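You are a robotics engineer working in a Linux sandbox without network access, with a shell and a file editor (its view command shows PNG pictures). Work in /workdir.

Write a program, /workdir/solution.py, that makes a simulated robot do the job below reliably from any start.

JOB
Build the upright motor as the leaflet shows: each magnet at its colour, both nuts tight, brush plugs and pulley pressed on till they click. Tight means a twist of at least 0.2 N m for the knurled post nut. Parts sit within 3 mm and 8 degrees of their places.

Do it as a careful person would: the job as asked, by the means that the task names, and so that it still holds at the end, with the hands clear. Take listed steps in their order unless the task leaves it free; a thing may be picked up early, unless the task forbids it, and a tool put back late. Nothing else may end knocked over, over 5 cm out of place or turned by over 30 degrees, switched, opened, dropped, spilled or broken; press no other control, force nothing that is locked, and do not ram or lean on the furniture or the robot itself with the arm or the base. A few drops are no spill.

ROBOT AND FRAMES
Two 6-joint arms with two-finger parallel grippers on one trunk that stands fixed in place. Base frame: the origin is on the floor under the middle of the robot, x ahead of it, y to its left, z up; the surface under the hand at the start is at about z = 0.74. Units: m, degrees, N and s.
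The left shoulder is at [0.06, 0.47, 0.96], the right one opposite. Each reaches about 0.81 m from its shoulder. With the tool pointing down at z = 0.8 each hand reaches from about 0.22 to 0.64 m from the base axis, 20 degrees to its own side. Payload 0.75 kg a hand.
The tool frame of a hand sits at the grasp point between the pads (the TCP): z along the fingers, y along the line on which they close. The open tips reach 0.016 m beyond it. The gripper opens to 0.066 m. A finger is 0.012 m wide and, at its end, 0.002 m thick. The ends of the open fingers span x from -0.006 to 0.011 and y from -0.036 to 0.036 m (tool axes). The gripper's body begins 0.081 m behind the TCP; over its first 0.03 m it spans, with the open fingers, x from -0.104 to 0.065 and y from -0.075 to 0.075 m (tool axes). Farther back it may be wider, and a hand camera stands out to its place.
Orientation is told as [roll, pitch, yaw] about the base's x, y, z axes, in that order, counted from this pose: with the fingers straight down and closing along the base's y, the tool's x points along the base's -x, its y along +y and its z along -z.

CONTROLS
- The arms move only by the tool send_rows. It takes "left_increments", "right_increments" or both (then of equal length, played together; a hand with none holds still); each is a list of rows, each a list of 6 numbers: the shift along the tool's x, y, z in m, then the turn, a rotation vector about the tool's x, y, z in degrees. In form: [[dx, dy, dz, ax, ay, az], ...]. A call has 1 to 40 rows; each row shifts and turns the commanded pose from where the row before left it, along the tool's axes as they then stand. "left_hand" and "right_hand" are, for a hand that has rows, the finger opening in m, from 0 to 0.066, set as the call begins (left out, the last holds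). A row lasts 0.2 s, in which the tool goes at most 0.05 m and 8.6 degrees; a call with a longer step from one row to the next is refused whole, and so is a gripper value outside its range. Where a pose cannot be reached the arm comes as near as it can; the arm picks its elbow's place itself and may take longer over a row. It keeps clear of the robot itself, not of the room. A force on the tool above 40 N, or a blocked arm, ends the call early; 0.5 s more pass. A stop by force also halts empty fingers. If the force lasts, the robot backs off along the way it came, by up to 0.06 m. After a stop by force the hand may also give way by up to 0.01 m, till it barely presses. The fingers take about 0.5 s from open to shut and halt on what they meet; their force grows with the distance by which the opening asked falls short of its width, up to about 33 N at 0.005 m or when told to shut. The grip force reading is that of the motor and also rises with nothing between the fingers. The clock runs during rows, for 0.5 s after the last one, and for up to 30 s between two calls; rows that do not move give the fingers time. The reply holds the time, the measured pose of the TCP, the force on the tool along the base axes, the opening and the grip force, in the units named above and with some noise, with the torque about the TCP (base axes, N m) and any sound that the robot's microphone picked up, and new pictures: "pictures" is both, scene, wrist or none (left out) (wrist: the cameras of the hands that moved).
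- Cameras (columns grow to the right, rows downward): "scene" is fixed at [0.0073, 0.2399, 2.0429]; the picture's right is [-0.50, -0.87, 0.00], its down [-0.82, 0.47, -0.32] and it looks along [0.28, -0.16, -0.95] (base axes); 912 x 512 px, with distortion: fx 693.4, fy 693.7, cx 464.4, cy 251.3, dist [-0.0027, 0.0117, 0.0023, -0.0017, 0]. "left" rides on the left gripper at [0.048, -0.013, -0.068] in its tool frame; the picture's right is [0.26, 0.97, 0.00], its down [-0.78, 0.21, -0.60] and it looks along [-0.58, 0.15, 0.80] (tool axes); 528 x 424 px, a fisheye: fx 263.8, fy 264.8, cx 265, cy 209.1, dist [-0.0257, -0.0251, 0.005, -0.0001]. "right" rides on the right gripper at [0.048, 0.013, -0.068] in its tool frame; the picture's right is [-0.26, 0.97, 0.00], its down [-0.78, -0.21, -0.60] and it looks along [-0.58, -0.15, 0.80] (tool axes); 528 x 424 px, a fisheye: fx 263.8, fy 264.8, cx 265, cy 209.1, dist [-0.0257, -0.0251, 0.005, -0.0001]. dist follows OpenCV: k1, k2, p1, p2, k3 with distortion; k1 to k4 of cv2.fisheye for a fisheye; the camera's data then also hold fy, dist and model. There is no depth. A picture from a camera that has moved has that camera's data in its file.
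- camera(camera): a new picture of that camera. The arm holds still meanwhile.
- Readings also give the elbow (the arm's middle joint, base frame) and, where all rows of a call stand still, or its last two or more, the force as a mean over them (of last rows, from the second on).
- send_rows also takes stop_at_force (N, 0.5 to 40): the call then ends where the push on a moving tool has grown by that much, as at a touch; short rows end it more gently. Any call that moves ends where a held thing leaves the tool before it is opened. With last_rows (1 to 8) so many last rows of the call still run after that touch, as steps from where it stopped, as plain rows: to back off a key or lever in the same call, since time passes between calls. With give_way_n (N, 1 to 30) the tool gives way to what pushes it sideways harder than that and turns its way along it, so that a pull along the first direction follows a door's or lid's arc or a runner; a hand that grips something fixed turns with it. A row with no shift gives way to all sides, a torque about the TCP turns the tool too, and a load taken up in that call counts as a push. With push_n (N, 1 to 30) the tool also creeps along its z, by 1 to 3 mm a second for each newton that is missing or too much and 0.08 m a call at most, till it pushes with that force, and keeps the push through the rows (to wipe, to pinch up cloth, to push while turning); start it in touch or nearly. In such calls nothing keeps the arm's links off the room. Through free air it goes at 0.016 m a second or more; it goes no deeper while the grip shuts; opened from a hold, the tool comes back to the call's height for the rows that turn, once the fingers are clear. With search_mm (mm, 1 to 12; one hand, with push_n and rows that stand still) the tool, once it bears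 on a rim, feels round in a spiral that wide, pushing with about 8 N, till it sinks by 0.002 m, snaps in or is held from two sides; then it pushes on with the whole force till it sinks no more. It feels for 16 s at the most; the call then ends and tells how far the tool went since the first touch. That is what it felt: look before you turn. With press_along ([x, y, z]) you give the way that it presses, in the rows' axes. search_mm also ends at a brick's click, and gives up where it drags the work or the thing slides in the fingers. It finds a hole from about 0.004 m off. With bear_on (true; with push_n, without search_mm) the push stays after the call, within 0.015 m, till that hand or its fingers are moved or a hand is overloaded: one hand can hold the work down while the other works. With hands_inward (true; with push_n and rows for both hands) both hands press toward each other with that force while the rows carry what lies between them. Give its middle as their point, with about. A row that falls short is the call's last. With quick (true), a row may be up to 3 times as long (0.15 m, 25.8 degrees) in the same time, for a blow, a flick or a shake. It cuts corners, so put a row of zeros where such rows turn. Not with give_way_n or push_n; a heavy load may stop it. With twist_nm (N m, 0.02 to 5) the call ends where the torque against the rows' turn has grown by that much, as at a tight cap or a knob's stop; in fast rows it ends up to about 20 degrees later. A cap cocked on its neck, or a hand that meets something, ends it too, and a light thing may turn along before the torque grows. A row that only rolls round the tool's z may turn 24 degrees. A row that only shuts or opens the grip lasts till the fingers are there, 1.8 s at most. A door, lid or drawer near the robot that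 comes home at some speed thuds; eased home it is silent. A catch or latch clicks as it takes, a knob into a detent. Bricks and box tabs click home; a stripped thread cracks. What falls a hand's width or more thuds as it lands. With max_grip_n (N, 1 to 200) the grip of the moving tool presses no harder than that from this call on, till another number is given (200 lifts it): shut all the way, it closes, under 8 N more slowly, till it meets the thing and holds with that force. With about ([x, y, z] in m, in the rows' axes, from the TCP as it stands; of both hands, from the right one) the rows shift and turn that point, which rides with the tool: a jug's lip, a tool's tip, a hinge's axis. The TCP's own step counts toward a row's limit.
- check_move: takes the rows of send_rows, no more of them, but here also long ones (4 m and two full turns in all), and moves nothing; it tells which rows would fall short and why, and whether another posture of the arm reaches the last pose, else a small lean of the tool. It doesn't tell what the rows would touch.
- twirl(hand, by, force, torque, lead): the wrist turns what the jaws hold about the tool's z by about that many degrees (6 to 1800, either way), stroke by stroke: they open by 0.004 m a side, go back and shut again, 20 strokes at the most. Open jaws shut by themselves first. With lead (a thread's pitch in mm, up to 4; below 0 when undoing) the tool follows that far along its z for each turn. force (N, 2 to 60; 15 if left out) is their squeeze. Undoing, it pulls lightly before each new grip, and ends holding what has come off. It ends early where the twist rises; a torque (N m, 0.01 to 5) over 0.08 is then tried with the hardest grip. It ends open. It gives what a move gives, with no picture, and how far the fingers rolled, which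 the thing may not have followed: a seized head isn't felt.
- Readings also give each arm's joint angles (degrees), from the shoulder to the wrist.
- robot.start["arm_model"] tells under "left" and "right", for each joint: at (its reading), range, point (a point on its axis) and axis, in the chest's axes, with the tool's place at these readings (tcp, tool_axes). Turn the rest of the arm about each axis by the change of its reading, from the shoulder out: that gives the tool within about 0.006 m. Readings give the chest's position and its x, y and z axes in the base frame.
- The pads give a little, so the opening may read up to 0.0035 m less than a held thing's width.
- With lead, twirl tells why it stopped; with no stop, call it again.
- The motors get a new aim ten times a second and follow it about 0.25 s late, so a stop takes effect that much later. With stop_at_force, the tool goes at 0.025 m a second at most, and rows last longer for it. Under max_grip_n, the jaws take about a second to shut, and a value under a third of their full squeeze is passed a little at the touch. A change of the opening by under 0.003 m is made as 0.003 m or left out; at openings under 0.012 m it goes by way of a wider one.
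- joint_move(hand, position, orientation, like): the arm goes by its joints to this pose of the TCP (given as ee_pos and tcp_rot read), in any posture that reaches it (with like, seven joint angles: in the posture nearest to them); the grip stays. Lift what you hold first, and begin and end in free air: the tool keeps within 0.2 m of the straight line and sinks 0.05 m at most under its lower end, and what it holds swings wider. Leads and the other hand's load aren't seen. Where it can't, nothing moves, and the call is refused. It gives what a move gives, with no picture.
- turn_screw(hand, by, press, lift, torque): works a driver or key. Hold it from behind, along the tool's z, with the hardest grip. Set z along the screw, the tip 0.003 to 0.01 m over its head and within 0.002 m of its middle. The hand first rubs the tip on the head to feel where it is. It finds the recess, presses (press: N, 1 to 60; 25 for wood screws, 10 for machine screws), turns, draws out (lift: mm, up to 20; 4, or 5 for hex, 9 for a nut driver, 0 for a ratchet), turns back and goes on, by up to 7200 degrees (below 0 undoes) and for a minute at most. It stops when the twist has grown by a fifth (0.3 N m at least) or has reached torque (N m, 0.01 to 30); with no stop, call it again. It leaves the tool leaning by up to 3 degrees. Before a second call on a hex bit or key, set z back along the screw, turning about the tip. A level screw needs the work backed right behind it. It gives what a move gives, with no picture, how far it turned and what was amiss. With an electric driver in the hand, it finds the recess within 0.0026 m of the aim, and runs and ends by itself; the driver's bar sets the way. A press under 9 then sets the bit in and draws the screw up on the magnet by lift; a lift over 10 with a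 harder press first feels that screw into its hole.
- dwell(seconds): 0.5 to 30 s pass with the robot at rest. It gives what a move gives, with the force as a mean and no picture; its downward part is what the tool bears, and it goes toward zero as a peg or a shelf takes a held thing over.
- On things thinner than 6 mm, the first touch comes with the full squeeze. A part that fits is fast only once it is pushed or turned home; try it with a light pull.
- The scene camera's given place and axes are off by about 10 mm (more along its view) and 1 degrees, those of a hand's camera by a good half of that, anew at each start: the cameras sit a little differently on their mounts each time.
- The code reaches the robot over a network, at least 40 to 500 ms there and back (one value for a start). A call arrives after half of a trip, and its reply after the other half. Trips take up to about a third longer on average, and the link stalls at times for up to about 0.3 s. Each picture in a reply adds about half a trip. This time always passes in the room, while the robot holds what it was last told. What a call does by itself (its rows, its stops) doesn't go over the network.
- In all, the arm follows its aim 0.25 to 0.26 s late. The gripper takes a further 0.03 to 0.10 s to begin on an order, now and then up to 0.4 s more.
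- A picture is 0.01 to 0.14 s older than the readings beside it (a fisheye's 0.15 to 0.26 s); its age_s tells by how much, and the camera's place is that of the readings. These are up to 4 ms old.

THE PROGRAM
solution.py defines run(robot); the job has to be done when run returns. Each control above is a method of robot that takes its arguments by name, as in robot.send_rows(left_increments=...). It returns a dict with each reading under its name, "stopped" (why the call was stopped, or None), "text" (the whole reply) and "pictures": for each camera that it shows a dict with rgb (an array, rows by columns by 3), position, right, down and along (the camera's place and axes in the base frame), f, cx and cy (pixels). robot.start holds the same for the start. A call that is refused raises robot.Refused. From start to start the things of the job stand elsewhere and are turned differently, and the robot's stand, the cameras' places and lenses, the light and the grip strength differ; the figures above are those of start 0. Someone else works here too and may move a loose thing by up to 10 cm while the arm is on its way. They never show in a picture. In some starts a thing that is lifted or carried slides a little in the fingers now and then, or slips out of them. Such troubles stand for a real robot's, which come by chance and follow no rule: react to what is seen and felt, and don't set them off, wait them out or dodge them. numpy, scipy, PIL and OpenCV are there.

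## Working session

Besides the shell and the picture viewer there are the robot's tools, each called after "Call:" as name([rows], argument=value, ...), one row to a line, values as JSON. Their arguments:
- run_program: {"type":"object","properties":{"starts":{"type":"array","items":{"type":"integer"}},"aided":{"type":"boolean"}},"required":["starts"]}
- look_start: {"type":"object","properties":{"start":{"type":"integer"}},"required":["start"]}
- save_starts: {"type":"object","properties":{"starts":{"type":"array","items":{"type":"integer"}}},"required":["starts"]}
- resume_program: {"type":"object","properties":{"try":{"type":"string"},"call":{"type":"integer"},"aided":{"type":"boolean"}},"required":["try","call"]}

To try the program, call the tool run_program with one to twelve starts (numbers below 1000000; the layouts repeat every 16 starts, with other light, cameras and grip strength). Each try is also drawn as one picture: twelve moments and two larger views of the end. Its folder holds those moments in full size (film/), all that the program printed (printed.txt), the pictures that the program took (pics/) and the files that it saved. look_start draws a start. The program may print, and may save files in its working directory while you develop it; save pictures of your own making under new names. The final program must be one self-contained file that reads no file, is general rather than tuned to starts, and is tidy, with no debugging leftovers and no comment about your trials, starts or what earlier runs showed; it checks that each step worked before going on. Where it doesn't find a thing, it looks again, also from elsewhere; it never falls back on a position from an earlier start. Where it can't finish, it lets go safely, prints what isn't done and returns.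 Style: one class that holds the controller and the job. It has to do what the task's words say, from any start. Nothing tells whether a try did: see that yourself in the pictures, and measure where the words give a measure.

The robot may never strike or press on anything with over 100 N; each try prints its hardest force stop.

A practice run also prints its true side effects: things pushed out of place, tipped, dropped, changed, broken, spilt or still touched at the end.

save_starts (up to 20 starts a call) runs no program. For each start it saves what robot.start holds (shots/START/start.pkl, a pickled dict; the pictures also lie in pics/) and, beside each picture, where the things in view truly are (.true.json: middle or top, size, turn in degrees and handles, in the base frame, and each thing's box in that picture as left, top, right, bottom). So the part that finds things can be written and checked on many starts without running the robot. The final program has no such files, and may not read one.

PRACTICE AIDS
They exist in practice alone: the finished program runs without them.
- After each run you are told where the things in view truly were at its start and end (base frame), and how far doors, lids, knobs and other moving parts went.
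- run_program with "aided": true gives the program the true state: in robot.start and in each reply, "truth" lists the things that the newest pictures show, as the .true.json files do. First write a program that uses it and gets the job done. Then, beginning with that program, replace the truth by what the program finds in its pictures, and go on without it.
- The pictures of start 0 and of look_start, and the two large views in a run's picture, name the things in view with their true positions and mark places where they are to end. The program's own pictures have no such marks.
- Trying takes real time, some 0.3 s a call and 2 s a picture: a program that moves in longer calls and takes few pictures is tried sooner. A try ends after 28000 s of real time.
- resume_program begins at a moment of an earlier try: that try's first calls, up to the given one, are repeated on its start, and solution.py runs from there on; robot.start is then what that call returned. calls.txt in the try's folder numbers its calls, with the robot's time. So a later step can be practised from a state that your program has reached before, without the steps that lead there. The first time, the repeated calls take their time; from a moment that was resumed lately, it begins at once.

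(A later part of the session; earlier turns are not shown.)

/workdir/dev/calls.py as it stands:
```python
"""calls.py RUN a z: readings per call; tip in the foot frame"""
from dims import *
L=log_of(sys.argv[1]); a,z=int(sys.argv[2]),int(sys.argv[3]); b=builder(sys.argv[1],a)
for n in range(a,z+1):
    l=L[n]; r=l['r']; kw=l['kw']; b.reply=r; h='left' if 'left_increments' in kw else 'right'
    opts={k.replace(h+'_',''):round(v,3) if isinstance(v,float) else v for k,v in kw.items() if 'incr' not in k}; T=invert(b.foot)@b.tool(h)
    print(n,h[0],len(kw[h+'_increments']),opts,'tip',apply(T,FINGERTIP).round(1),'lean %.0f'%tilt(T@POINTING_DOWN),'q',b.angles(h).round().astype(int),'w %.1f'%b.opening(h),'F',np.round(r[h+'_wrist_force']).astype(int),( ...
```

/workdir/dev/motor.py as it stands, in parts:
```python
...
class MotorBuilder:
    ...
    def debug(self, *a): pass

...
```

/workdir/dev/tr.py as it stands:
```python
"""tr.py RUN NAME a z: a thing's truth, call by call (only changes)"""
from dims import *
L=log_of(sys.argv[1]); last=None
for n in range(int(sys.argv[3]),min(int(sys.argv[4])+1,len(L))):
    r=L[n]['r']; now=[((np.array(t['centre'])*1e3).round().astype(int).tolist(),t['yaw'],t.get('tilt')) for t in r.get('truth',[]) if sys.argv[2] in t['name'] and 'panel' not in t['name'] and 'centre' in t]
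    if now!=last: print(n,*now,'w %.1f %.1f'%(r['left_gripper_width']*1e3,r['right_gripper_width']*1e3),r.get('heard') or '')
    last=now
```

Call:
run_program(starts=[61,56,48,43,52,54], aided=true)

```text
start 61: the program ran to its end; ended at 614 s after 208 calls; force stops 0; side effects: none; picture: runs/035_start61/film.png
truly, at the start (base frame, m): steel yoke ring middle [0.481, 0.306, 0.756], turned 70.0 degrees; red magnet middle [0.411, 0.301, 0.759], turned -25.0 degrees; blue magnet middle [0.383, 0.246, 0.759], turned 140.0 degrees; copper armature middle [0.442, 0.219, 0.789], turned 11.0 degrees; white thrust collar middle [0.434, 0.006, 0.744], turned -47.0 degrees; brown bearing bridge middle [0.636, 0.235, 0.744], turned -106.0 degrees; knurled post nut middle [0.408, 0.079, 0.746], turned -29.0 degrees; knurled post nut middle [0.426, -0.046, 0.746], turned -65.0 degrees; black brush plug middle [0.492, 0.002, 0.746], turned -137.0 degrees; black brush plug middle [0.662, -0.088, 0.746], turned -25.0 degrees; yellow drive pulley middle [0.506, -0.063, 0.746], turned -150.0 degrees; motor foot middle [0.5, 0.11, 0.786], turned -90.0 degrees; drilled parts block middle [0.635, 0.01, 0.751], turned -90.0 degrees
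truly, at the end (base frame, m): steel yoke ring middle [0.499, 0.111, 0.77], turned 28.0 degrees; red magnet middle [0.499, 0.129, 0.776], turned 87.0 degrees; blue magnet middle [0.5, 0.091, 0.776], turned -88.0 degrees; copper armature middle [0.5, 0.11, 0.804], turned -46.0 degrees; white thrust collar middle [0.5, 0.11, 0.81], turned -95.0 degrees; brown bearing bridge middle [0.644, 0.231, 0.744], turned -112.0 degrees; knurled post nut middle [0.408, 0.079, 0.746], turned -29.0 degrees; knurled post nut middle [0.426, -0.046, 0.746], turned -65.0 degrees; black brush plug middle [0.492, 0.002, 0.746], turned -137.0 degrees; black brush plug middle [0.662, -0.088, 0.746], turned -25.0 degrees; yellow drive pulley middle [0.506, -0.063, 0.746], turned -150.0 degrees; blue mailer right front ear middle [0.385, 0.513, 0.741], turned to -0.0 degrees (shut 90.0, open 0.0); blue mailer right inner wall middle [0.477, 0.436, 0.741], turned to 0.0 degrees (shut 90.0, open 0.0); blue mailer right wall top middle [0.477, 0.47, 0.741], turned to 0.0 degrees (shut 90.0, open 0.0); blue mailer right outer wall middle [0.477, 0.505, 0.741], turned to 0.0 degrees (shut 90.0, open 0.0); blue mailer front wall middle [0.384, 0.645, 0.741], turned to 0.0 degrees (shut 90.0, open 0.0)
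truly, parts that move: blue mailer right front ear turns from 90 (shut) to 0 (open) degrees: -0 at the start, -0 to -0 on the way, -0 at the end; blue mailer right inner wall turns from 90 (shut) to 0 (open) degrees: 0 at the start, 0 to 0 on the way, 0 at the end; blue mailer right wall top turns from 90 (shut) to 0 (open) degrees: 0 at the start, 0 to 0 on the way, 0 at the end; blue mailer right outer wall turns from 90 (shut) to 0 (open) degrees: 0 at the start, 0 to 0 on the way, 0 at the end; blue mailer front wall turns from 90 (shut) to 0 (open) degrees: 0 at the start, 0 to 0 on the way, 0 at the end; blue mailer right back ear turns from 90 (shut) to 0 (open) degrees: 0 at the start, 0 to 0 on the way, 0 at the end; blue mailer right lid wing turns from 90 (shut) to 0 (open) degrees: 0 at the start, 0 to 0 on the way, 0 at the end
bridge: the bridge was not gripped well
bridge: no arm can take the bridge to its place
bridge: no arm can take the bridge to its place
bridge: no arm can take the bridge to its place
bridge: no arm can take the bridge to its place
bridge: no arm can take the bridge to its place
Not done: bridge, left nut, right nut, left plug, right plug, pulley
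time 613.5 calls 209

start 56: the program ran to its end; ended at 1473 s after 559 calls; force stops 0; side effects: none; picture: runs/035_start56/film.png
truly, at the start (base frame, m): steel yoke ring middle [0.409, 0.143, 0.756], turned -75.0 degrees; red magnet middle [0.318, 0.187, 0.759], turned 162.0 degrees; blue magnet middle [0.29, 0.12, 0.759], turned -140.0 degrees; copper armature middle [0.326, -0.274, 0.789], turned -118.0 degrees; white thrust collar middle [0.319, -0.211, 0.744], turned 79.0 degrees; brown bearing bridge middle [0.534, 0.1, 0.744], turned -73.0 degrees; knurled post nut middle [0.273, -0.207, 0.746], turned -55.0 degrees; knurled post nut middle [0.255, -0.136, 0.746], turned -110.0 degrees; black brush plug middle [0.46, 0.052, 0.746], turned 172.0 degrees; black brush plug middle [0.451, -0.183, 0.746], turned 53.0 degrees; yellow drive pulley middle [0.384, -0.23, 0.746], turned -81.0 degrees; motor foot middle [0.4, -0.04, 0.786], turned -90.0 degrees; drilled parts block middle [0.535, -0.14, 0.751], turned -90.0 degrees; blue mailer right inner wall middle [0.377, 0.286, 0.741], turned to 0.0 degrees (shut 90.0, open 0.0); blue mailer right wall top middle [0.377, 0.32, 0.741], turned to 0.0 degrees (shut 90.0, open 0.0); blue mailer right outer wall middle [0.377, 0.355, 0.741], turned to 0.0 degrees (shut 90.0, open 0.0)
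truly, at the end (base frame, m): steel yoke ring middle [0.4, -0.04, 0.77], turned -135.0 degrees; red magnet middle [0.4, -0.021, 0.776], turned 88.0 degrees; blue magnet middle [0.401, -0.059, 0.776], turned -87.0 degrees; copper armature middle [0.4, -0.04, 0.804], turned -58.0 degrees; white thrust collar middle [0.399, -0.039, 0.81], turned 84.0 degrees; brown bearing bridge middle [0.4, -0.04, 0.819], turned -89.0 degrees; knurled post nut middle [0.4, -0.085, 0.829], turned -64.0 degrees; knurled post nut middle [0.399, 0.007, 0.829], turned 180.0 degrees; black brush plug middle [0.399, -0.025, 0.822], turned -74.0 degrees; black brush plug middle [0.4, -0.054, 0.822], turned -78.0 degrees; yellow drive pulley middle [0.4, -0.04, 0.846], turned -63.0 degrees; blue mailer right front ear middle [0.285, 0.363, 0.741], turned to -0.0 degrees (shut 90.0, open 0.0); blue mailer front wall middle [0.284, 0.495, 0.741], turned to 0.0 degrees (shut 90.0, open 0.0); blue mailer right outer wall middle [0.377, 0.355, 0.741], turned to 0.0 degrees (shut 90.0, open 0.0); blue mailer middle [0.377, 0.495, 0.741], turned -90.0 degrees; blue mailer right wall top middle [0.377, 0.32, 0.741], turned to 0.0 degrees (shut 90.0, open 0.0)
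truly, parts that move: blue mailer right inner wall turns from 90 (shut) to 0 (open) degrees: 0 at the start, 0 to 0 on the way, 0 at the end; blue mailer right wall top turns from 90 (shut) to 0 (open) degrees: 0 at the start, 0 to 0 on the way, 0 at the end; blue mailer right outer wall turns from 90 (shut) to 0 (open) degrees: 0 at the start, 0 to 0 on the way, 0 at the end; blue mailer right front ear turns from 90 (shut) to 0 (open) degrees: -0 at the start, -0 to -0 on the way, -0 at the end; blue mailer front wall turns from 90 (shut) to 0 (open) degrees: 0 at the start, 0 to 0 on the way, 0 at the end; blue mailer right back ear turns from 90 (shut) to 0 (open) degrees: 0 at the start, 0 to 0 on the way, 0 at the end; blue mailer right lid wing turns from 90 (shut) to 0 (open) degrees: 0 at the start, 0 to 0 on the way, 0 at the end
The motor is built.
time 1472.7 calls 560

start 48: the program ran to its end; ended at 1717 s after 652 calls; force stops 0; side effects: none; picture: runs/035_start48/film.png
truly, at the start (base frame, m): steel yoke ring middle [0.431, 0.235, 0.756], turned 164.0 degrees; red magnet middle [0.285, 0.132, 0.759], turned 174.0 degrees; blue magnet middle [0.29, 0.217, 0.759], turned -110.0 degrees; copper armature middle [0.4, -0.154, 0.789], turned 65.0 degrees; white thrust collar middle [0.383, -0.101, 0.744], turned -161.0 degrees; brown bearing bridge middle [0.582, 0.254, 0.744], turned -86.0 degrees; knurled post nut middle [0.24, -0.024, 0.746], turned -50.0 degrees; knurled post nut middle [0.289, -0.122, 0.746], turned 43.0 degrees; black brush plug middle [0.552, 0.074, 0.746], turned 16.0 degrees; black brush plug middle [0.405, -0.055, 0.746], turned 123.0 degrees; yellow drive pulley middle [0.454, -0.107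, 0.746], turned -49.0 degrees; blue mailer right inner wall middle [0.377, 0.386, 0.741], turned to 0.0 degrees (shut 90.0, open 0.0); motor foot middle [0.4, 0.06, 0.786], turned -90.0 degrees; blue mailer right wall top middle [0.377, 0.42, 0.741], turned to 0.0 degrees (shut 90.0, open 0.0); blue mailer right outer wall middle [0.377, 0.455, 0.741], turned to 0.0 degrees (shut 90.0, open 0.0); blue mailer right front ear middle [0.285, 0.463, 0.741], turned to -0.0 degrees (shut 90.0, open 0.0)
truly, at the end (base frame, m): steel yoke ring middle [0.4, 0.06, 0.77], turned 138.0 degrees; red magnet middle [0.401, 0.078, 0.776], turned 86.0 degrees; blue magnet middle [0.4, 0.042, 0.776], turned -90.0 degrees; copper armature middle [0.4, 0.06, 0.804], turned 48.0 degrees; brown bearing bridge middle [0.399, 0.06, 0.819], turned -91.0 degrees; knurled post nut middle [0.4, 0.106, 0.829], turned -75.0 degrees; knurled post nut middle [0.399, 0.014, 0.829], turned 91.0 degrees; black brush plug middle [0.399, 0.046, 0.822], turned 89.0 degrees; black brush plug middle [0.4, 0.075, 0.822], turned -91.0 degrees; yellow drive pulley middle [0.4, 0.06, 0.846], turned 11.0 degrees; blue mailer right front ear middle [0.285, 0.463, 0.741], turned to -0.0 degrees (shut 90.0, open 0.0); blue mailer right wall top middle [0.377, 0.42, 0.741], turned to 0.0 degrees (shut 90.0, open 0.0); blue mailer right outer wall middle [0.377, 0.455, 0.741], turned to 0.0 degrees (shut 90.0, open 0.0); blue mailer right inner wall middle [0.377, 0.386, 0.741], turned to 0.0 degrees (shut 90.0, open 0.0); blue mailer right back ear middle [0.469, 0.463, 0.741], turned to 0.0 degrees (shut 90.0, open 0.0); blue mailer front wall middle [0.284, 0.595, 0.741], turned to 0.0 degrees (shut 90.0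, open 0.0)
truly, parts that move: blue mailer right inner wall turns from 90 (shut) to 0 (open) degrees: 0 at the start, 0 to 0 on the way, 0 at the end; blue mailer right wall top turns from 90 (shut) to 0 (open) degrees: 0 at the start, 0 to 0 on the way, 0 at the end; blue mailer right outer wall turns from 90 (shut) to 0 (open) degrees: 0 at the start, 0 to 0 on the way, 0 at the end; blue mailer right front ear turns from 90 (shut) to 0 (open) degrees: -0 at the start, -0 to -0 on the way, -0 at the end; blue mailer right back ear turns from 90 (shut) to 0 (open) degrees: 0 at the start, 0 to 0 on the way, 0 at the end; blue mailer front wall turns from 90 (shut) to 0 (open) degrees: 0 at the start, 0 to 0 on the way, 0 at the end; blue mailer right lid wing turns from 90 (shut) to 0 (open) degrees: 0 at the start, 0 to 0 on the way, 0 at the end
bridge: the bridge does not go in
The motor is built.
time 1716.9 calls 653

start 43: the program ran to its end; ended at 1625 s after 573 calls; force stops 0; side effects: none; picture: runs/035_start43/film.png
truly, at the start (base frame, m): steel yoke ring middle [0.603, 0.085, 0.756], turned 129.0 degrees; red magnet middle [0.378, 0.295, 0.759], turned -155.0 degrees; blue magnet middle [0.307, 0.132, 0.759], turned 86.0 degrees; copper armature middle [0.345, -0.036, 0.789], turned 137.0 degrees; white thrust collar middle [0.321, 0.205, 0.744], turned 12.0 degrees; brown bearing bridge middle [0.417, 0.231, 0.744], turned -164.0 degrees; knurled post nut middle [0.364, 0.12, 0.746], turned 50.0 degrees; knurled post nut middle [0.31, -0.127, 0.746], turned 152.0 degrees; black brush plug middle [0.488, -0.074, 0.746], turned -166.0 degrees; black brush plug middle [0.438, -0.15, 0.746], turned 13.0 degrees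; yellow drive pulley middle [0.365, -0.041, 0.746], turned 64.0 degrees; motor foot middle [0.45, 0.06, 0.786], turned -90.0 degrees; drilled parts block middle [0.585, -0.04, 0.751], turned -90.0 degrees; blue mailer right inner wall middle [0.427, 0.386, 0.741], turned to 0.0 degrees (shut 90.0, open 0.0); blue mailer right wall top middle [0.427, 0.42, 0.741], turned to 0.0 degrees (shut 90.0, open 0.0); blue mailer right front ear middle [0.335, 0.463, 0.741], turned to -0.0 degrees (shut 90.0, open 0.0)
truly, at the end (base frame, m): steel yoke ring middle [0.445, 0.059, 0.77], turned 83.0 degrees; red magnet middle [0.445, 0.079, 0.776], turned 88.0 degrees; blue magnet middle [0.445, 0.04, 0.776], turned -90.0 degrees; copper armature middle [0.446, 0.059, 0.804], turned 102.0 degrees; brown bearing bridge middle [0.445, 0.059, 0.819], turned 86.0 degrees; knurled post nut middle [0.449, 0.105, 0.829], turned 53.0 degrees; knurled post nut middle [0.443, 0.013, 0.829], turned 66.0 degrees; black brush plug middle [0.446, 0.073, 0.822], turned -79.0 degrees; black brush plug middle [0.444, 0.044, 0.822], turned -109.0 degrees; yellow drive pulley middle [0.446, 0.059, 0.846], turned 46.0 degrees; blue mailer right front ear middle [0.335, 0.463, 0.741], turned to -0.0 degrees (shut 90.0, open 0.0); blue mailer right wall top middle [0.427, 0.42, 0.741], turned to 0.0 degrees (shut 90.0, open 0.0); blue mailer right inner wall middle [0.427, 0.386, 0.741], turned to 0.0 degrees (shut 90.0, open 0.0); blue mailer right outer wall middle [0.427, 0.455, 0.741], turned to 0.0 degrees (shut 90.0, open 0.0); blue mailer front wall middle [0.334, 0.595, 0.741], turned to 0.0 degrees (shut 90.0, open 0.0); blue mailer middle [0.427, 0.595, 0.741], turned -90.0 degrees
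truly, parts that move: blue mailer right inner wall turns from 90 (shut) to 0 (open) degrees: 0 at the start, 0 to 0 on the way, 0 at the end; blue mailer right wall top turns from 90 (shut) to 0 (open) degrees: 0 at the start, 0 to 0 on the way, 0 at the end; blue mailer right front ear turns from 90 (shut) to 0 (open) degrees: -0 at the start, -0 to -0 on the way, -0 at the end; blue mailer right outer wall turns from 90 (shut) to 0 (open) degrees: 0 at the start, 0 to 0 on the way, 0 at the end; blue mailer front wall turns from 90 (shut) to 0 (open) degrees: 0 at the start, 0 to 0 on the way, 0 at the end; blue mailer right back ear turns from 90 (shut) to 0 (open) degrees: 0 at the start, 0 to 0 on the way, 0 at the end; blue mailer right lid wing turns from 90 (shut) to 0 (open) degrees: 0 at the start, 0 to 0 on the way, 0 at the end
The motor is built.
time 1624.7 calls 574

start 52: the program ran to its end; ended at 1408 s after 503 calls; force stops 0; side effects: none; picture: runs/035_start52/film.png
truly, at the start (base frame, m): steel yoke ring middle [0.342, 0.388, 0.756], turned 135.0 degrees; red magnet middle [0.299, 0.183, 0.759], turned -119.0 degrees; blue magnet middle [0.353, 0.193, 0.759], turned -15.0 degrees; copper armature middle [0.557, 0.292, 0.789], turned 120.0 degrees; white thrust collar middle [0.563, 0.118, 0.744], turned 3.0 degrees; brown bearing bridge middle [0.448, 0.233, 0.744], turned -172.0 degrees; knurled post nut middle [0.303, 0.067, 0.746], turned 91.0 degrees; knurled post nut middle [0.381, -0.017, 0.746], turned 111.0 degrees; black brush plug middle [0.512, -0.035, 0.746], turned -60.0 degrees; black brush plug middle [0.529, 0.071, 0.746], turned 76.0 degrees; yellow drive pulley middle [0.391, -0.082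, 0.746], turned 170.0 degrees; motor foot middle [0.45, 0.11, 0.786], turned -90.0 degrees; blue mailer right inner wall middle [0.427, 0.436, 0.741], turned to 0.0 degrees (shut 90.0, open 0.0); blue mailer right wall top middle [0.427, 0.47, 0.741], turned to 0.0 degrees (shut 90.0, open 0.0); drilled parts block middle [0.585, 0.01, 0.751], turned -90.0 degrees; blue mailer right front ear middle [0.335, 0.513, 0.741], turned to -0.0 degrees (shut 90.0, open 0.0)
truly, at the end (base frame, m): steel yoke ring middle [0.449, 0.111, 0.77], turned 94.0 degrees; red magnet middle [0.449, 0.131, 0.776], turned 90.0 degrees; blue magnet middle [0.45, 0.092, 0.776], turned -86.0 degrees; copper armature middle [0.449, 0.111, 0.804], turned 48.0 degrees; brown bearing bridge middle [0.449, 0.11, 0.819], turned -89.0 degrees; knurled post nut middle [0.449, 0.065, 0.829], turned 98.0 degrees; knurled post nut middle [0.448, 0.157, 0.829], turned 118.0 degrees; black brush plug middle [0.448, 0.125, 0.822], turned -116.0 degrees; yellow drive pulley middle [0.449, 0.111, 0.846], turned 170.0 degrees; blue mailer right front ear middle [0.335, 0.513, 0.741], turned to -0.0 degrees (shut 90.0, open 0.0); blue mailer right inner wall middle [0.427, 0.436, 0.741], turned to 0.0 degrees (shut 90.0, open 0.0); blue mailer right wall top middle [0.427, 0.47, 0.741], turned to 0.0 degrees (shut 90.0, open 0.0); blue mailer right outer wall middle [0.427, 0.505, 0.741], turned to 0.0 degrees (shut 90.0, open 0.0); blue mailer front wall middle [0.334, 0.645, 0.741], turned to 0.0 degrees (shut 90.0, open 0.0); blue mailer right back ear middle [0.519, 0.513, 0.741], turned to 0.0 degrees (shut 90.0, open 0.0); blue mailer middle [0.427, 0.645, 0.741], turned -90.0 degrees
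truly, parts that move: blue mailer right inner wall turns from 90 (shut) to 0 (open) degrees: 0 at the start, 0 to 0 on the way, 0 at the end; blue mailer right wall top turns from 90 (shut) to 0 (open) degrees: 0 at the start, 0 to 0 on the way, 0 at the end; blue mailer right front ear turns from 90 (shut) to 0 (open) degrees: -0 at the start, -0 to -0 on the way, -0 at the end; blue mailer right outer wall turns from 90 (shut) to 0 (open) degrees: 0 at the start, 0 to 0 on the way, 0 at the end; blue mailer front wall turns from 90 (shut) to 0 (open) degrees: 0 at the start, 0 to 0 on the way, 0 at the end; blue mailer right back ear turns from 90 (shut) to 0 (open) degrees: 0 at the start, 0 to 0 on the way, 0 at the end; blue mailer right lid wing turns from 90 (shut) to 0 (open) degrees: 0 at the start, 0 to 0 on the way, 0 at the end
The motor is built.
time 1407.8 calls 504

start 54: the program ran to its end; ended at 1232 s after 472 calls; force stops 0; side effects: none; picture: runs/035_start54/film.png
truly, at the start (base frame, m): steel yoke ring middle [0.375, 0.202, 0.756], turned 168.0 degrees; red magnet middle [0.296, 0.258, 0.759], turned 122.0 degrees; blue magnet middle [0.421, 0.132, 0.759], turned 69.0 degrees; copper armature middle [0.36, -0.117, 0.789], turned 151.0 degrees; white thrust collar middle [0.515, 0.066, 0.744], turned -172.0 degrees; brown bearing bridge middle [0.523, 0.164, 0.744], turned -3.0 degrees; knurled post nut middle [0.245, 0.004, 0.746], turned -140.0 degrees; knurled post nut middle [0.284, -0.075, 0.746], turned -77.0 degrees; black brush plug middle [0.413, -0.095, 0.746], turned 73.0 degrees; black brush plug middle [0.453, -0.175, 0.746], turned 152.0 degrees; yellow drive pulley middle [0.38, -0.207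, 0.746], turned -143.0 degrees; motor foot middle [0.4, 0.01, 0.786], turned -90.0 degrees; drilled parts block middle [0.535, -0.09, 0.751], turned -90.0 degrees; blue mailer right inner wall middle [0.377, 0.336, 0.741], turned to 0.0 degrees (shut 90.0, open 0.0); blue mailer right wall top middle [0.377, 0.37, 0.741], turned to 0.0 degrees (shut 90.0, open 0.0); blue mailer right outer wall middle [0.377, 0.405, 0.741], turned to 0.0 degrees (shut 90.0, open 0.0)
truly, at the end (base frame, m): steel yoke ring middle [0.399, 0.01, 0.77], turned 154.0 degrees; red magnet middle [0.4, 0.029, 0.776], turned 87.0 degrees; blue magnet middle [0.398, -0.008, 0.776], turned -91.0 degrees; copper armature middle [0.399, 0.01, 0.804], turned 180.0 degrees; brown bearing bridge middle [0.4, 0.01, 0.819], turned -90.0 degrees; knurled post nut middle [0.4, -0.036, 0.829], turned -134.0 degrees; knurled post nut middle [0.399, 0.056, 0.829], turned -54.0 degrees; black brush plug middle [0.4, 0.024, 0.822], turned -80.0 degrees; black brush plug middle [0.4, -0.005, 0.822], turned -101.0 degrees; yellow drive pulley middle [0.399, 0.01, 0.846], turned -69.0 degrees; blue mailer right inner wall middle [0.377, 0.336, 0.741], turned to 0.0 degrees (shut 90.0, open 0.0); blue mailer right back ear middle [0.469, 0.413, 0.741], turned to 0.0 degrees (shut 90.0, open 0.0); blue mailer right lid wing middle [0.562, 0.425, 0.741], turned to 0.0 degrees (shut 90.0, open 0.0); yellow panel plug middle [0.54, -0.552, 0.746], turned -90.0 degrees; blue mailer lid middle [0.561, 0.545, 0.741], turned to -0.0 degrees (shut 90.0, open 0.0)
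truly, parts that move: blue mailer right inner wall turns from 90 (shut) to 0 (open) degrees: 0 at the start, 0 to 0 on the way, 0 at the end; blue mailer right wall top turns from 90 (shut) to 0 (open) degrees: 0 at the start, 0 to 0 on the way, 0 at the end; blue mailer right outer wall turns from 90 (shut) to 0 (open) degrees: 0 at the start, 0 to 0 on the way, 0 at the end; blue mailer right front ear turns from 90 (shut) to 0 (open) degrees: -0 at the start, -0 to -0 on the way, -0 at the end; blue mailer front wall turns from 90 (shut) to 0 (open) degrees: 0 at the start, 0 to 0 on the way, 0 at the end; blue mailer right back ear turns from 90 (shut) to 0 (open) degrees: 0 at the start, 0 to 0 on the way, 0 at the end; blue mailer right lid wing turns from 90 (shut) to 0 (open) degrees: 0 at the start, 0 to 0 on the way, 0 at the end; blue mailer back wall turns from 90 (shut) to 0 (open) degrees: -0 at the start, -0 to -0 on the way, -0 at the end
The motor is built.
time 1231.7 calls 473
```

```bash
cd /workdir; W=200 dev/g 035_start61 190 209 | cut -c1-200; ./py dev/calls.py 035_start61 192 204 | cut -c1-200; ./py dev/tr.py 035_start61 bridge 190 204 | cut -c1-200; ls runs/035_start61/dbg | tail -5
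```

```text
191 rest sup 0.92 n 281 bridge [0.13 -0.24 -0.44 -0. 0. -0.22]
195 rest sup 0.84 n 278 bridge [0.54 0.28 -0.75 -0. 0. -0.09]
196 at grasp [-0.17 0.52 -1.22 -0.2 0.02 -0.07]
197 shut 0.0 24.7
198 MISHAP the bridge was not gripped well
207 spotted sup 0.91 n 808 bridge 0.9 [143.8 121.41 2.51] 0.0
207 MISHAP no arm can take the bridge to its place
207 MISHAP no arm can take the bridge to its place
207 MISHAP no arm can take the bridge to its place
207 MISHAP no arm can take the bridge to its place
207 MISHAP no arm can take the bridge to its place
192 l 5 {'hand': 0.033} tip [145.4 166.8  17.4] lean 10 q [-16  60  47  -6  63  89] w 32.9 F [ 2 -1  3]  
193 l 9 {'give_way_n': 30} tip [145.5 169.6  15. ] lean 10 q [-16  60  47  -6  63  89] w 32.9 F [-3  1  2]  
194 l 9 {'give_way_n': 30} tip [145.6 170.1  15.7] lean 10 q [-16  60  46  -6  63  89] w 32.9 F [-4  2  2]  
195 l 1 {'pictures': 'wrist'} tip [145.7 170.3  15.5] lean 10 q [-16  60  46  -6  63  89] w 32.9 F [-5  2  2]  
196 l 4 {} tip [147.3 169.2   5.3] lean 10 q [-16  61  46  -6  62  89] w 32.9 F [-4  0  2]  
197 l 4 {'max_grip_n': 200, 'hand': 0.0} tip [147.9 169.1   6.2] lean 10 q [-16  61  46  -6  62  89] w 0.0 F [-10   3   3]  
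198 l 4 {'hand': 0.033} tip [147.8 169.4   5.6] lean 10 q [-16  61  46  -6  62  89] w 32.9 F [-2  0  2]  
199 l 10 {} tip [144.5 169.3 119. ] lean 9 q [-16  55  37  -7  79  89] w 32.9 F [12 -3 -1]  
200 l 18 {'hand': 0.066} tip [123.2 202.4 120. ] lean 7 q [-13  47  51  -7  74   2] w 66.0 F [12 -4  0]  
201 l 1 {'pictures': 'wrist'} tip [123.1 202.6 120.1] lean 7 q [-13  47  51  -7  74   3] w 66.0 F [13 -3 -1]  
202 l 9 {'hand': 0.066} tip [110.4 104.9 120.8] lean 14 q [-22  47  52  -7  67   2] w 66.0 F [10 -3 -1]  
203 l 1 {'pictures': 'wrist'} tip [110.4 104.9 121. ] lean 14 q [-22  47  52  -7  67   2] w 66.0 F [ 9 -4 -2]  
204 l 7 {'hand': 0.066} tip [ 44.   89.3 130. ] lean 1 q [-27  47  50  -7  84   2] w 66.0 F [-4  3 -1]  
190 ([636, 235, 744], -106.0, 0) w 66.0 66.0 
197 ([644, 231, 744], -112.0, 0) w 0.0 66.0 
0179_held.jpg
0179_host.jpg
0188_placed.jpg
0191_rest.jpg
0195_rest.jpg
```

```bash
cd /workdir && for s in 56 48 43 52 54; do echo == $s; grep -E "DONE|MISHAP|route|unsettled|stopped|reach" runs/035_start$s/debug.txt | sed -E 's/ t=([0-9]+) .*/ t=\1/' | cut -c1-110 | grep -v "stopped in row.*torque" | tr '\n' ';' | sed 's/DONE/\nDONE/g' | cut -c1-330; echo; done
```

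```text
== 56
48 route ring [('l', 0.5), ('l', 0.5)] 15.0 15.0 58;69 
DONE ring t=219;69 route red magnet [('l', 0.0), ('l', 0.0), ('r', 0.2), ('r', 1.7)] 0.0 0.0 36.8;86 route red magnet [('r', 0.2), ('r', 1.7)] 10.0 3.01 36.8;119 
DONE red magnet t=337;119 route blue magnet [('r', 1.1), ('r', 2.9)] 25.0 11.99 36.8;151 
DONE blue magnet t=402;151 route armature [('r', 0.3), ('r', 0.1)] 5.0 4.98 36;179 
DONE armature t=469;179 route collar [('r', 0.0), ('r', 1.3)] 0.0 0.04 15;205 
DONE collar t=531;205 route bridge [('l', 0.6), ('l', 1.0)] 20.0 20.01 28;235 
DONE bridge t=606;235 route left nut [('r', 0.7), ('r', 0.7)] 10.0 9.98 24.2;324 
DONE left nut t=872;324 route right nut [('r', 0.0), ('r', 0.1)] 5.0 5.0 24.2;412 
DONE right nut t=1116;412 route left plug [('l', 0.5), ('l', 0.6), ('r', 2.3), ('r', 3.8)] 10.0 10.0 13;431 route left plug [('r', 2.3), ('r', 3.8)] 40.0 50.0 13;453 unsettled [ 0.12  0.66 -0.57 -0.58  0.24 -0.08];464 
DONE left plug t=1260;464 route right plug [('r', 6.3), ('r', 3.5)] 50.47 40.0 13;495 
DONE right plug t=1329;495 route pulley [('r', 0.2), ('r', 0.0)] 5.0 5.0 28;539 unsettled [ 0.3   0.6  -0.51 -0.07 -0.37 -0.04];557 
DONE pulley t=1462;

== 48
46 route ring [('l', 0.0), ('l', 0.0)] 0.0 0.0 58;67 
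DONE ring t=211;67 route red magnet [('l', 0.4), ('l', 2.0)] 10.0 3.01 36.8;103 
DONE red magnet t=287;103 route blue magnet [('l', 0.3), ('l', 2.0)] 10.0 2.97 36.8;133 
DONE blue magnet t=348;133 route armature [('r', 0.9), ('r', 0.9)] 20.0 20.01 36;171 unsettled [ 0.33  1.34 -0.08 -0.28  0.09  0.28];182 
DONE armature t=474;182 route collar [('r', 0.9), ('r', 2.8)] 20.0 20.0 15;213 unsettled [ 0.77 -0.97  1.11 -0.64  0.13 -0.02];219 unsettled [-0.37  0.81 -0.51 -0.52  0.27 -0.09];231 
DONE collar t=590;231 route bridge [('l', 0.3), ('l', 0.1)] 5.0 5.04 28;311 MISHAP the bridge does not go in;318 route bridge [('l', 0.6), ('l', 0.4)] 15.0 15.01 28;326 unsettled [-0.54 -0.2  -1.64 -0.54 -0.66  0.08];364 
DONE bridge t=909;364 route left nut [('l', 0.1), ('l', 0.2)] 5.0 5.0 24.2;453 
DONE left nut t=1163;453 route right nut [('r', 0.5), ('r', 0.6)] 10.0 10.0 24.2;549 
DONE right nut t=1445;549 route left plug [('r', 3.3), ('r', 3.5)] 45.0 45.0 13;581 
DONE left plug t=1527;581 route right plug [('l', 2.1), ('l', 8.6)] 30.0 59.99 13;613 
DONE right plug t=1614;613 route pulley [('r', 0.8), ('r', 0.9)] 20.0 20.02 28;623 unsettled [ 0.94  1.22 -1.52 -0.41 -0.46 -0.17];650 
DONE pulley t=1705;

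== 43
46 route ring [('l', 1.7), ('l', 1.3)] 25.0 25.0 58;53 unsettled [ 2.68 -0.15  1.89  0.12  0.28 -0.1 ];66 unsettled [ 1.16 -0.93  0.53 -0.13  0.15 -0.41];76 
DONE ring t=251;76 route red magnet [('l', 0.6), ('l', 6.0)] 10.0 3.0 36.8;105 
DONE red magnet t=319;105 route blue magnet [('l', 0.1), ('l', 3.2)] 5.0 8.01 36.8;134 
DONE blue magnet t=385;134 route armature [('l', 0.1), ('l', 0.3)] 10.0 9.98 36;161 
DONE armature t=452;161 route collar [('l', 0.5), ('l', 1.4)] 5.0 5.0 15;186 
DONE collar t=517;186 route bridge [('l', 0.5), ('l', 0.3)] 10.0 10.01 28;216 
DONE bridge t=593;216 route left nut [('l', 0.0), ('l', 0.0)] 0.0 0.02 24.2;302 
DONE left nut t=854;302 route right nut [('r', 1.2), ('r', 1.5)] 20.0 20.0 24.2;311 unsettled [-0.53  0.63 -0.17 -0.13 -0.    0.09];394 
DONE right nut t=1145;394 route left plug [('r', 0.8), ('r', 0.5), ('r', 3.5), ('r', 3.4)] 12.78 10.0 13;413 route left plug [('r', 3.5), ('r', 3.4)] 45.0 45.0 13;434 unsettled [ 0.75  0.77 -0.58 -0.3   0.07 -0.3 ];448 
DONE left plug t=1293;448 route right plug [('r', 5.6), ('r', 4.0)] 50.47 40.02 13;458 unsettled [-0.19  0.73 -0.3  -0.08  0.05  0.01];495 
DONE right plug t=1413;495 route pulley [('l', 0.5), ('l', 0.1)] 10.0 9.99 28;519 unsettled [-0.83  0.5  -0.46  0.31 -0.38 -0.03];549 unsettled [-0.18  0.93  0.14 -0.16 -0.04 -0.11];555 unsettled [0.39 1.07 1.01 0.15 0.33 0.08];572 
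DONE pulley t=1615;

== 52
46 route ring [('l', 0.1), ('l', 0.1)] 5.0 5.0 58;68 
DONE ring t=228;68 route red magnet [('l', 1.0), ('l', 1.8)] 10.0 3.02 36.8;99 
DONE red magnet t=299;99 route blue magnet [('l', 0.1), ('l', 2.0)] 10.0 2.97 36.8;128 
DONE blue magnet t=361;128 route armature [('l', 0.0), ('l', 0.1)] 0.0 0.01 36;174 
DONE armature t=473;174 route collar [('l', 0.5), ('l', 1.9)] 15.0 14.99 15;201 
DONE collar t=539;201 route bridge [('l', 0.5), ('l', 1.3)] 20.0 19.96 28;231 
DONE bridge t=613;231 route left nut [('l', 0.1), ('l', 0.4)] 10.0 9.98 24.2;243 unsettled [ 1.34 -0.06  0.55 -0.15  0.3   0.19];317 
DONE left nut t=880;317 route right nut [('l', 0.0), ('l', 0.2)] 5.0 5.0 24.2;395 
DONE right nut t=1110;395 route left plug [('r', 6.5), ('r', 6.1)] 45.55 45.0 13;425 
DONE left plug t=1192;425 route right plug [('r', 4.3), ('r', 0.1), ('l', 3.3), ('l', 3.3)] 16.0 0.0 13;442 route right plug [('l', 3.3), ('l', 3.3)] 45.0 44.99 13;475 
DONE right plug t=1334;475 route pulley [('l', 1.3), ('l', 0.6)] 20.0 20.0 28;502 
DONE pulley t=1399;

== 54
46 route ring [('l', 0.1), ('l', 0.1)] 5.0 5.0 58;67 
DONE ring t=210;67 route red magnet [('l', 1.5), ('l', 3.1)] 10.0 2.98 36.8;97 
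DONE red magnet t=271;97 route blue magnet [('l', 0.7), ('l', 2.7)] 5.0 8.03 36.8;117 unsettled [ 0.31  0.86 -1.2  -0.46  0.3  -0.22];134 
DONE blue magnet t=350;134 route armature [('r', 0.1), ('r', 0.5)] 10.0 10.01 36;161 
DONE armature t=419;161 route collar [('l', 0.3), ('l', 1.5)] 15.0 15.0 15;189 
DONE collar t=491;189 route bridge [('l', 0.2), ('l', 0.3)] 10.0 9.99 28;220 
DONE bridge t=558;220 route left nut [('l', 0.2), ('l', 0.5)] 10.0 9.99 24.2;302 
DONE left nut t=787;302 route right nut [('r', 0.1), ('r', 0.1)] 5.0 5.0 24.2;385 
DONE right nut t=1028;385 route left plug [('r', 4.9), ('r', 3.4)] 45.55 45.0 13;414 
DONE left plug t=1096;414 route right plug [('r', 4.4), ('r', 5.8)] 45.55 45.02 13;442 
DONE right plug t=1165;442 route pulley [('r', 0.6), ('r', 0.5)] 10.0 9.98 28;470 
DONE pulley t=1221;
```

```bash
cd /workdir && W=150 dev/g 035_start48 243 364 | grep -v " foot \| dry " | cut -c1-125 | head -110
```

```text
247 held sup 0.88 n 194 [0.11 0.01 0. 0.08 -0. -0.05] loose [0.11 -0.13 -0.57] slide 0.0 False
247 host sup 0.52 n 14 armature [-0.02 -0.01 0.01 1.71 -3.15 0.01]
250 held sup 0.89 n 194 [0.01 -0.01 0. 0.08 -0. -0.05] loose [0.01 -0.14 -0.3] slide 0.0 False
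250 host sup 1.00 n 4 armature [-0. -0. 0. -0.05 0.21 -0.]
252 peck 112.5 [0. 0.] [0.15 -0.52 -3.16] [1.6, -1.8, 1.6] 27.3
253 lower 102.5 [-0.8 0.78 -1.55] [0.7, -1.4, 2.1]
255 peck 99.5 [0. 0.] [1.06 -1.79 -0.96] [1.1, -2.2, 7.8] 27.3
256 peck 99.5 [0. 0.3] [1.14 -1.19 -0.96] [2.3, -1.8, 8.7] 27.3
257 peck 99.5 [-0.3 0.3] [-0.94 -0.14 -0.89] [0.5, -2.2, 9.3] 27.3
263 held sup 0.87 n 199 [-0.04 -0.05 0. 0.76 0.02 -0.48] loose [-0.04 -0.19 -0.25] slide 0.0 True
263 host sup 0.00 n 0 armature [0. 0. -0. -0.93 -0.18 -0.]
268 held sup 0.88 n 202 [0.03 -0.03 0. 0.49 -0.06 -0.31] loose [0.04 -0.17 -0.21] slide 0.0 True
268 host sup 1.00 n 3 armature [-0. -0. 0. -0. 0.01 0.]
270 peck 112.51 [0. 0.] [-0.4 -0.46 -3.58] [0.4, -1.5, 2.4] 27.3
271 lower 102.51 [-0.47 0.22 0.63] [0.4, -1.2, 1.2]
273 peck 99.51 [0. -0.3] [1.05 -1.58 -1.06] [0.7, -2.2, 6.8] 27.3
274 peck 99.51 [-0.3 0.6] [0.27 -1.17 -0.93] [0.4, -0.6, 8.4] 27.3
275 peck 99.51 [-0.3 0.6] [-0.31 0.26 -1.02] [1.4, -0.9, 7.3] 27.3
276 peck 99.51 [0.3 1.8] [0.02 0.54 -0.94] [2.1, -2.0, 9.4] 27.3
281 held sup 0.88 n 202 [-0.05 0.01 0. -0.05 0.04 0.04] loose [-0.04 -0.14 -0.14] slide 0.0 True
281 host sup 0.87 n 4 armature [-0. 0. -0. -1.37 -0.15 0.]
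284 held sup 0.89 n 202 [-0.01 -0.02 0. 0.26 0.01 -0.16] loose [-0. -0.17 -0.1] slide 0.0 True
284 host sup 0.00 n 0 armature [-0. -0. 0. -0.01 0.02 0.]
286 peck 112.51 [0. 0.] [0.44 -0.27 -4.85] [0.9, -1.4, 1.1] 27.3
287 lower 102.51 [0.31 0.39 0.44] [2.0, -0.7, 2.3]
289 peck 99.51 [0. -0.3] [2.06 -2.01 -0.81] [1.1, -1.1, 8.3] 27.3
290 peck 99.51 [-0.3 0.3] [-0.02 -1.05 -0.95] [1.6, -3.0, 7.8] 27.3
291 peck 99.51 [-0.3 1.2] [-0.86 -0.36 -1.04] [1.0, -1.2, 8.8] 27.3
292 peck 99.51 [0.3 1.8] [-0.36 0.18 -0.98] [1.4, -2.4, 8.7] 27.3
293 peck 99.51 [0.3 2.1] [-0.45 1.66 -1.01] [1.2, -1.8, 8.7] 27.3
298 held sup 0.87 n 202 [-0.07 -0.03 0. 0.5 0.01 -0.31] loose [-0.06 -0.19 -0.14] slide 0.0 True
298 host sup 0.96 n 6 armature [-0.02 0. 0.01 -1.23 -0.21 0.]
302 held sup 0.86 n 202 [0.03 0.02 0. -0.08 -0.06 0.07] loose [0.03 -0.14 -0.03] slide -0.0 True
302 host sup 0.96 n 18 armature [-0. -0. 0.01 0.23 -0.22 -0.]
304 peck 112.53 [0. 0.] [0.25 0.41 -4.73] [1.1, -1.3, 2.5] 27.3
305 lower 102.53 [0.64 0.3 0.11] [1.7, -1.2, 2.2]
307 peck 99.53 [-0.3 0.3] [2.28 -1.49 -0.84] [1.2, -0.9, 7.6] 27.3
308 peck 99.53 [-0.3 0.6] [0.65 -0.55 -1.] [1.4, -2.3, 7.5] 27.3
309 peck 99.53 [-0.6 1.5] [-1.02 0.56 -1.13] [0.0, -1.5, 6.7] 27.3
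310 peck 99.53 [0.6 2.1] [0.18 0.36 -0.98] [2.0, -4.2, 9.8] 27.3
311 peck 99.53 [-0.6 -2.1] [-0.71 -1.01 -0.97] [2.0, -2.6, 9.2] 27.3
311 MISHAP the bridge does not go in
313 held sup 0.91 n 197 [-0.01 -0.02 0. -0.63 0.13 0.43] loose [-0. -0.18 -0.15] slide 0.0 True
316 set down [1.49 3.95 1.4 0.57 -0.26 -0.04]
318 route bridge [('l', 0.6), ('l', 0.4)] 15.0 15.01 28
321 rest sup 0.85 n 190 bridge [-0.54 -0.51 0.56 0. -0. -0.01]
323 rest sup 0.89 n 207 bridge [-0.31 -0.06 1.21 0. 0. -0.04]
326 unsettled [-0.54 -0.2 -1.64 -0.54 -0.66 0.08]
326 at grasp [-0.36 -0.36 -1.67 -0.54 -0.66 0.08]
327 shut 27.3 32.7
329 held sup 0.92 n 192 [-0.29 0.22 0. 0.08 -0.01 -0.21] loose [-0.31 0.05 -1.92] slide 0.0 False
334 held sup 0.91 n 192 [-0.03 -0.05 0. 0.08 -0.01 -0.16] loose [-0.05 -0.19 -0.69] slide 0.0 False
334 host sup 0.00 n 0 armature [-0.03 0.04 -0.11 -0.18 0.07 -0.]
337 held sup 0.92 n 191 [0.03 0.01 0. 0.11 -0.02 -0.09] loose [0.01 -0.15 -0.43] slide 0.0 False
337 host sup 0.00 n 0 armature [-0.03 0.04 -0.11 -0.18 0.07 -0.]
339 peck 112.43 [0. 0.] [0.23 -0.58 -4.07] [0.8, -1.1, 1.8] 27.3
340 lower 102.43 [-0.3 0.15 -0.65] [0.8, -1.4, 2.2]
342 peck 99.43 [0. 0.] [1.21 -2.04 -0.67] [1.4, -0.2, 6.2] 27.3
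343 peck 99.43 [0. 0.3] [1.17 -0.42 -0.8] [0.7, -1.3, 6.9] 27.3
344 peck 99.43 [-0.3 0.6] [-0.45 -0.03 -0.75] [-1.2, 0.0, 6.3] 27.3
349 held sup 0.92 n 194 [-0.02 -0.03 0. 0.87 -0.2 -0.77] loose [-0.04 -0.18 -0.2] slide 0.0 True
349 host sup 0.00 n 0 armature [-0.03 0.04 -0.11 -0.18 0.07 -0.]
352 held sup 0.91 n 193 [-0.01 -0.01 -0. 0.02 -0.01 -0.02] loose [-0.03 -0.15 -0.06] slide 0.0 True
352 host sup 0.00 n 0 armature [-0.03 0.04 -0.11 -0.18 0.07 -0.]
354 peck 112.45 [0. 0.] [0.09 -1.08 -3.61] [2.1, -1.3, 2.1] 27.3
355 lower 102.45 [-0.65 -0.15 -0.1] [-0.4, -1.0, 1.7]
357 peck 99.45 [0. -0.3] [0.14 -0.81 -4.03] [0.6, -0.7, 2.6] 27.3
358 lower 94.95 [-0.99 0.36 -2.22] [0.4, -2.6, 0.9]
360 peck 91.95 [0. 0.] [0.08 -0.81 -4.22] [0.7, -2.2, 1.5] 27.3
361 lower 71.95 [-0.3 -0.93 2.7] [1.2, -0.9, 5.3]
364 placed sup 0.94 n 242 [0.35 0.37 -0.24 0.08 -0.23 0.22]
364 DONE bridge t=909 [('brown bea', [400, 61, 819], -90.0, 0), ('motor foo', [400, 60, 786], -90.0, 0)]
364 route left nut [('l', 0.1), ('l', 0.2)] 5.0 5.0 24.2
```

```bash
cd /workdir && cat dev/tr.py; ./py dev/tr.py 035_start48 'bridge' 246 275 | cut -c1-100; ./py dev/tr.py 035_start48 'armature' 200 275 | cut -c1-100 | head -20; ./py dev/tr.py 035_start48 'collar' 225 275 | cut -c1-100 | head
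```

```text
"""tr.py RUN NAME a z: a thing's truth, call by call (only changes)"""
from dims import *
L=log_of(sys.argv[1]); last=None
for n in range(int(sys.argv[3]),min(int(sys.argv[4])+1,len(L))):
    r=L[n]['r']; now=[((np.array(t['centre'])*1e3).round().astype(int).tolist(),t['yaw'],t.get('tilt')) for t in r.get('truth',[]) if sys.argv[2] in t['name'] and 'panel' not in t['name'] and 'centre' in t]
    if now!=last: print(n,*now,'w %.1f %.1f'%(r['left_gripper_width']*1e3,r['right_gripper_width']*1e3),r.get('heard') or '')
    last=now
246 ([402, 63, 872], -90.0, 1) w 27.3 41.0 
248 ([401, 62, 866], -90.0, 0) w 27.3 41.0 
249 ([400, 62, 863], -90.0, 1) w 27.3 41.0 
251 ([400, 62, 862], -90.0, 0) w 27.3 41.0 
252 ([400, 61, 855], -90.0, 1) w 27.3 41.0 
253 ([399, 62, 846], -90.0, 1) w 27.3 41.0 
254 ([399, 62, 847], -90.0, 1) w 27.3 41.0 
255 ([401, 59, 844], -90.0, 2) w 27.3 41.0 
256 ([401, 60, 844], -90.0, 2) w 27.3 41.0 
257 ([399, 61, 844], -90.0, 1) w 27.3 41.0 
258 ([397, 66, 863], -90.0, 1) w 27.3 41.0 
259 ([402, 58, 881], -90.0, 2) w 27.3 41.0 
260 ([402, 60, 875], -90.0, 1) w 27.3 41.0 
261 ([401, 61, 872], -90.0, 1) w 27.3 41.0 
262 ([401, 61, 871], -90.0, 1) w 27.3 41.0 
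264 ([402, 63, 865], -90.0, 1) w 27.3 41.0 
265 ([401, 63, 862], -90.0, 1) w 27.3 41.0 
266 ([401, 63, 863], -90.0, 1) w 27.3 41.0 
267 ([400, 62, 864], -90.0, 1) w 27.3 41.0 
269 ([401, 61, 865], -90.0, 1) w 27.3 41.0 
270 ([400, 62, 854], -90.0, 1) w 27.3 41.0 
271 ([399, 62, 848], -90.0, 1) w 27.3 41.0 
273 ([401, 60, 844], -90.0, 2) w 27.3 41.0 
274 ([400, 61, 844], -90.0, 1) w 27.3 41.0 
275 ([400, 62, 844], -90.0, 1) w 27.3 41.0 
200 ([400, 60, 804], 47.0, 0) w 62.4 13.0 
227 ([400, 60, 804], 47.0, 1) w 62.4 13.0 
228 ([400, 61, 804], 47.0, 1) w 62.4 13.0 
229 ([400, 60, 804], 47.0, 0) w 62.4 41.0 
253 ([400, 61, 804], 47.0, 0) w 27.3 41.0 
254 ([400, 60, 804], 47.0, 0) w 27.3 41.0 
255 ([401, 59, 804], 47.0, 2) w 27.3 41.0 
257 ([400, 60, 804], 47.0, 1) w 27.3 41.0 
258 ([400, 60, 804], 47.0, 0) w 27.3 41.0 
271 ([400, 60, 804], 47.0, 1) w 27.3 41.0 
272 ([400, 60, 804], 47.0, 0) w 27.3 41.0 
273 ([401, 59, 804], 47.0, 1) w 27.3 41.0 
274 ([401, 60, 804], 47.0, 1) w 27.3 41.0 
275 ([400, 60, 804], 47.0, 1) w 27.3 41.0 
225 ([399, 60, 844], -113.0, 3) w 62.4 13.0 
226 ([399, 61, 844], -113.0, 3) w 62.4 13.0 
227 ([401, 61, 839], -113.0, 4) w 62.4 13.0 
228 ([401, 61, 811], -113.0, 4) w 62.4 13.0 
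229 ([401, 60, 810], -113.0, 0) w 62.4 41.0 
254 ([401, 60, 810], -114.0, 0) w 27.3 41.0 
255 ([401, 59, 810], -114.0, 2) w 27.3 41.0 
256 ([402, 59, 810], -114.0, 2) w 27.3 41.0 
257 ([401, 60, 810], -114.0, 1) w 27.3 41.0 
258 ([400, 60, 810], -114.0, 0) w 27.3 41.0 
```

```bash
cd /workdir && cat > dev/pecks.py <<'EOF'
"""pecks.py RUNS: pecks needed per part and mouth"""
import sys,glob,re,collections
T=collections.defaultdict(list)
for p in sys.argv[1].split(','):
  for d in sorted(glob.glob(f'/workdir/runs/{p}*/debug.txt')):
    part=None; cnt=collections.Counter()
    for l in open(d):
        w=l.split()
        if len(w)<3: continue
        if w[1]=='route': part=' '.join(l.split('[')[0].split()[2:]).replace('left ','').replace('right ','').replace('red ','').replace('blue ','')
        if w[1]=='peck':
            k=(part,min((22.6,42.4,45.8,83,92,99.5,112.5),key=lambda h:abs(h-float(w[2])))); cnt[k]+=1
            z=float(re.findall(r'\[([^\]]*)\]',l)[1].split()[2])
            if z<-2.3: T[k].append(cnt.pop(k))
        if w[1] in('DONE','MISHAP'):
            for k,v in cnt.items(): T[k].append(f'({v})')
            cnt.clear()
for k,v in T.items(): print(k,*v)
EOF
./py dev/pecks.py 028,030,031,033,035 | grep -v magnet; ./py dev/pecks.py 034,035 | grep magnet; grep -h "peck 99" runs/03[135]*/debug.txt | cut -d' ' -f1,5-9 | tr -d '[]' | awk '{printf "%s ", $0; if (NR%4==0) print ""}' | head -0
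```

```text
('ring', 22.6) 1 1 1 1 1 1 1 1 1 1 1 1 1 1 1 1 1 2 2 4 1 1 1 1 1 1 1
('armature', 42.4) 3 (27) (27) (27) (27) 1 1 1 1 1 1 1 1 1 1 1 1 1 1 1 1 1 1 1 1 1
('armature', 22.6) 3 6 3 1 3 2 2 2 2 22 2 7 6 2 1 3
('collar', 112.5) 1 2 1 1 1 1 1 1 2 1 1 6 1 1 1 1
('collar', 99.5) 1 1 1 1 1 1 1 1 1 1 1 1 1 1 1 1
('bridge', 112.5) 1 1 1 1 1 5 1 2 1 4 1 1 1 1 1 1 1 1 1 1
('bridge', 99.5) 1 1 1 1 2 1 1 1 4 1 (17) 4 1 1 1
('bridge', 92) 1 1 1 1 1 1 1 1 1 1 1 1 1 1
('nut', 92) 1 1 1 1 1 1 2 1 1 2 1 1 1 1 1 1 1 1 1 1 1 1 1 1 1 1 1 1
('plug', 83) 13 1 1 1 1 1 1 1 1 1 1 1 1 1 1 1 1 1 1 1 1 1 1 1 1 4 1 1 1 4 (16) (27) 10 3 3 13 1 2 1 1 4 12 1 1 1 2 1 1 1 2
('pulley', 112.5) 1 2 1 3 2 1 15 2 1 1 13
('magnet', 45.8) 1 1 1 1 1 1 1 1 1 1 1 1 1 1 1 1 1 1 1 1 1 1 1 1 1
```

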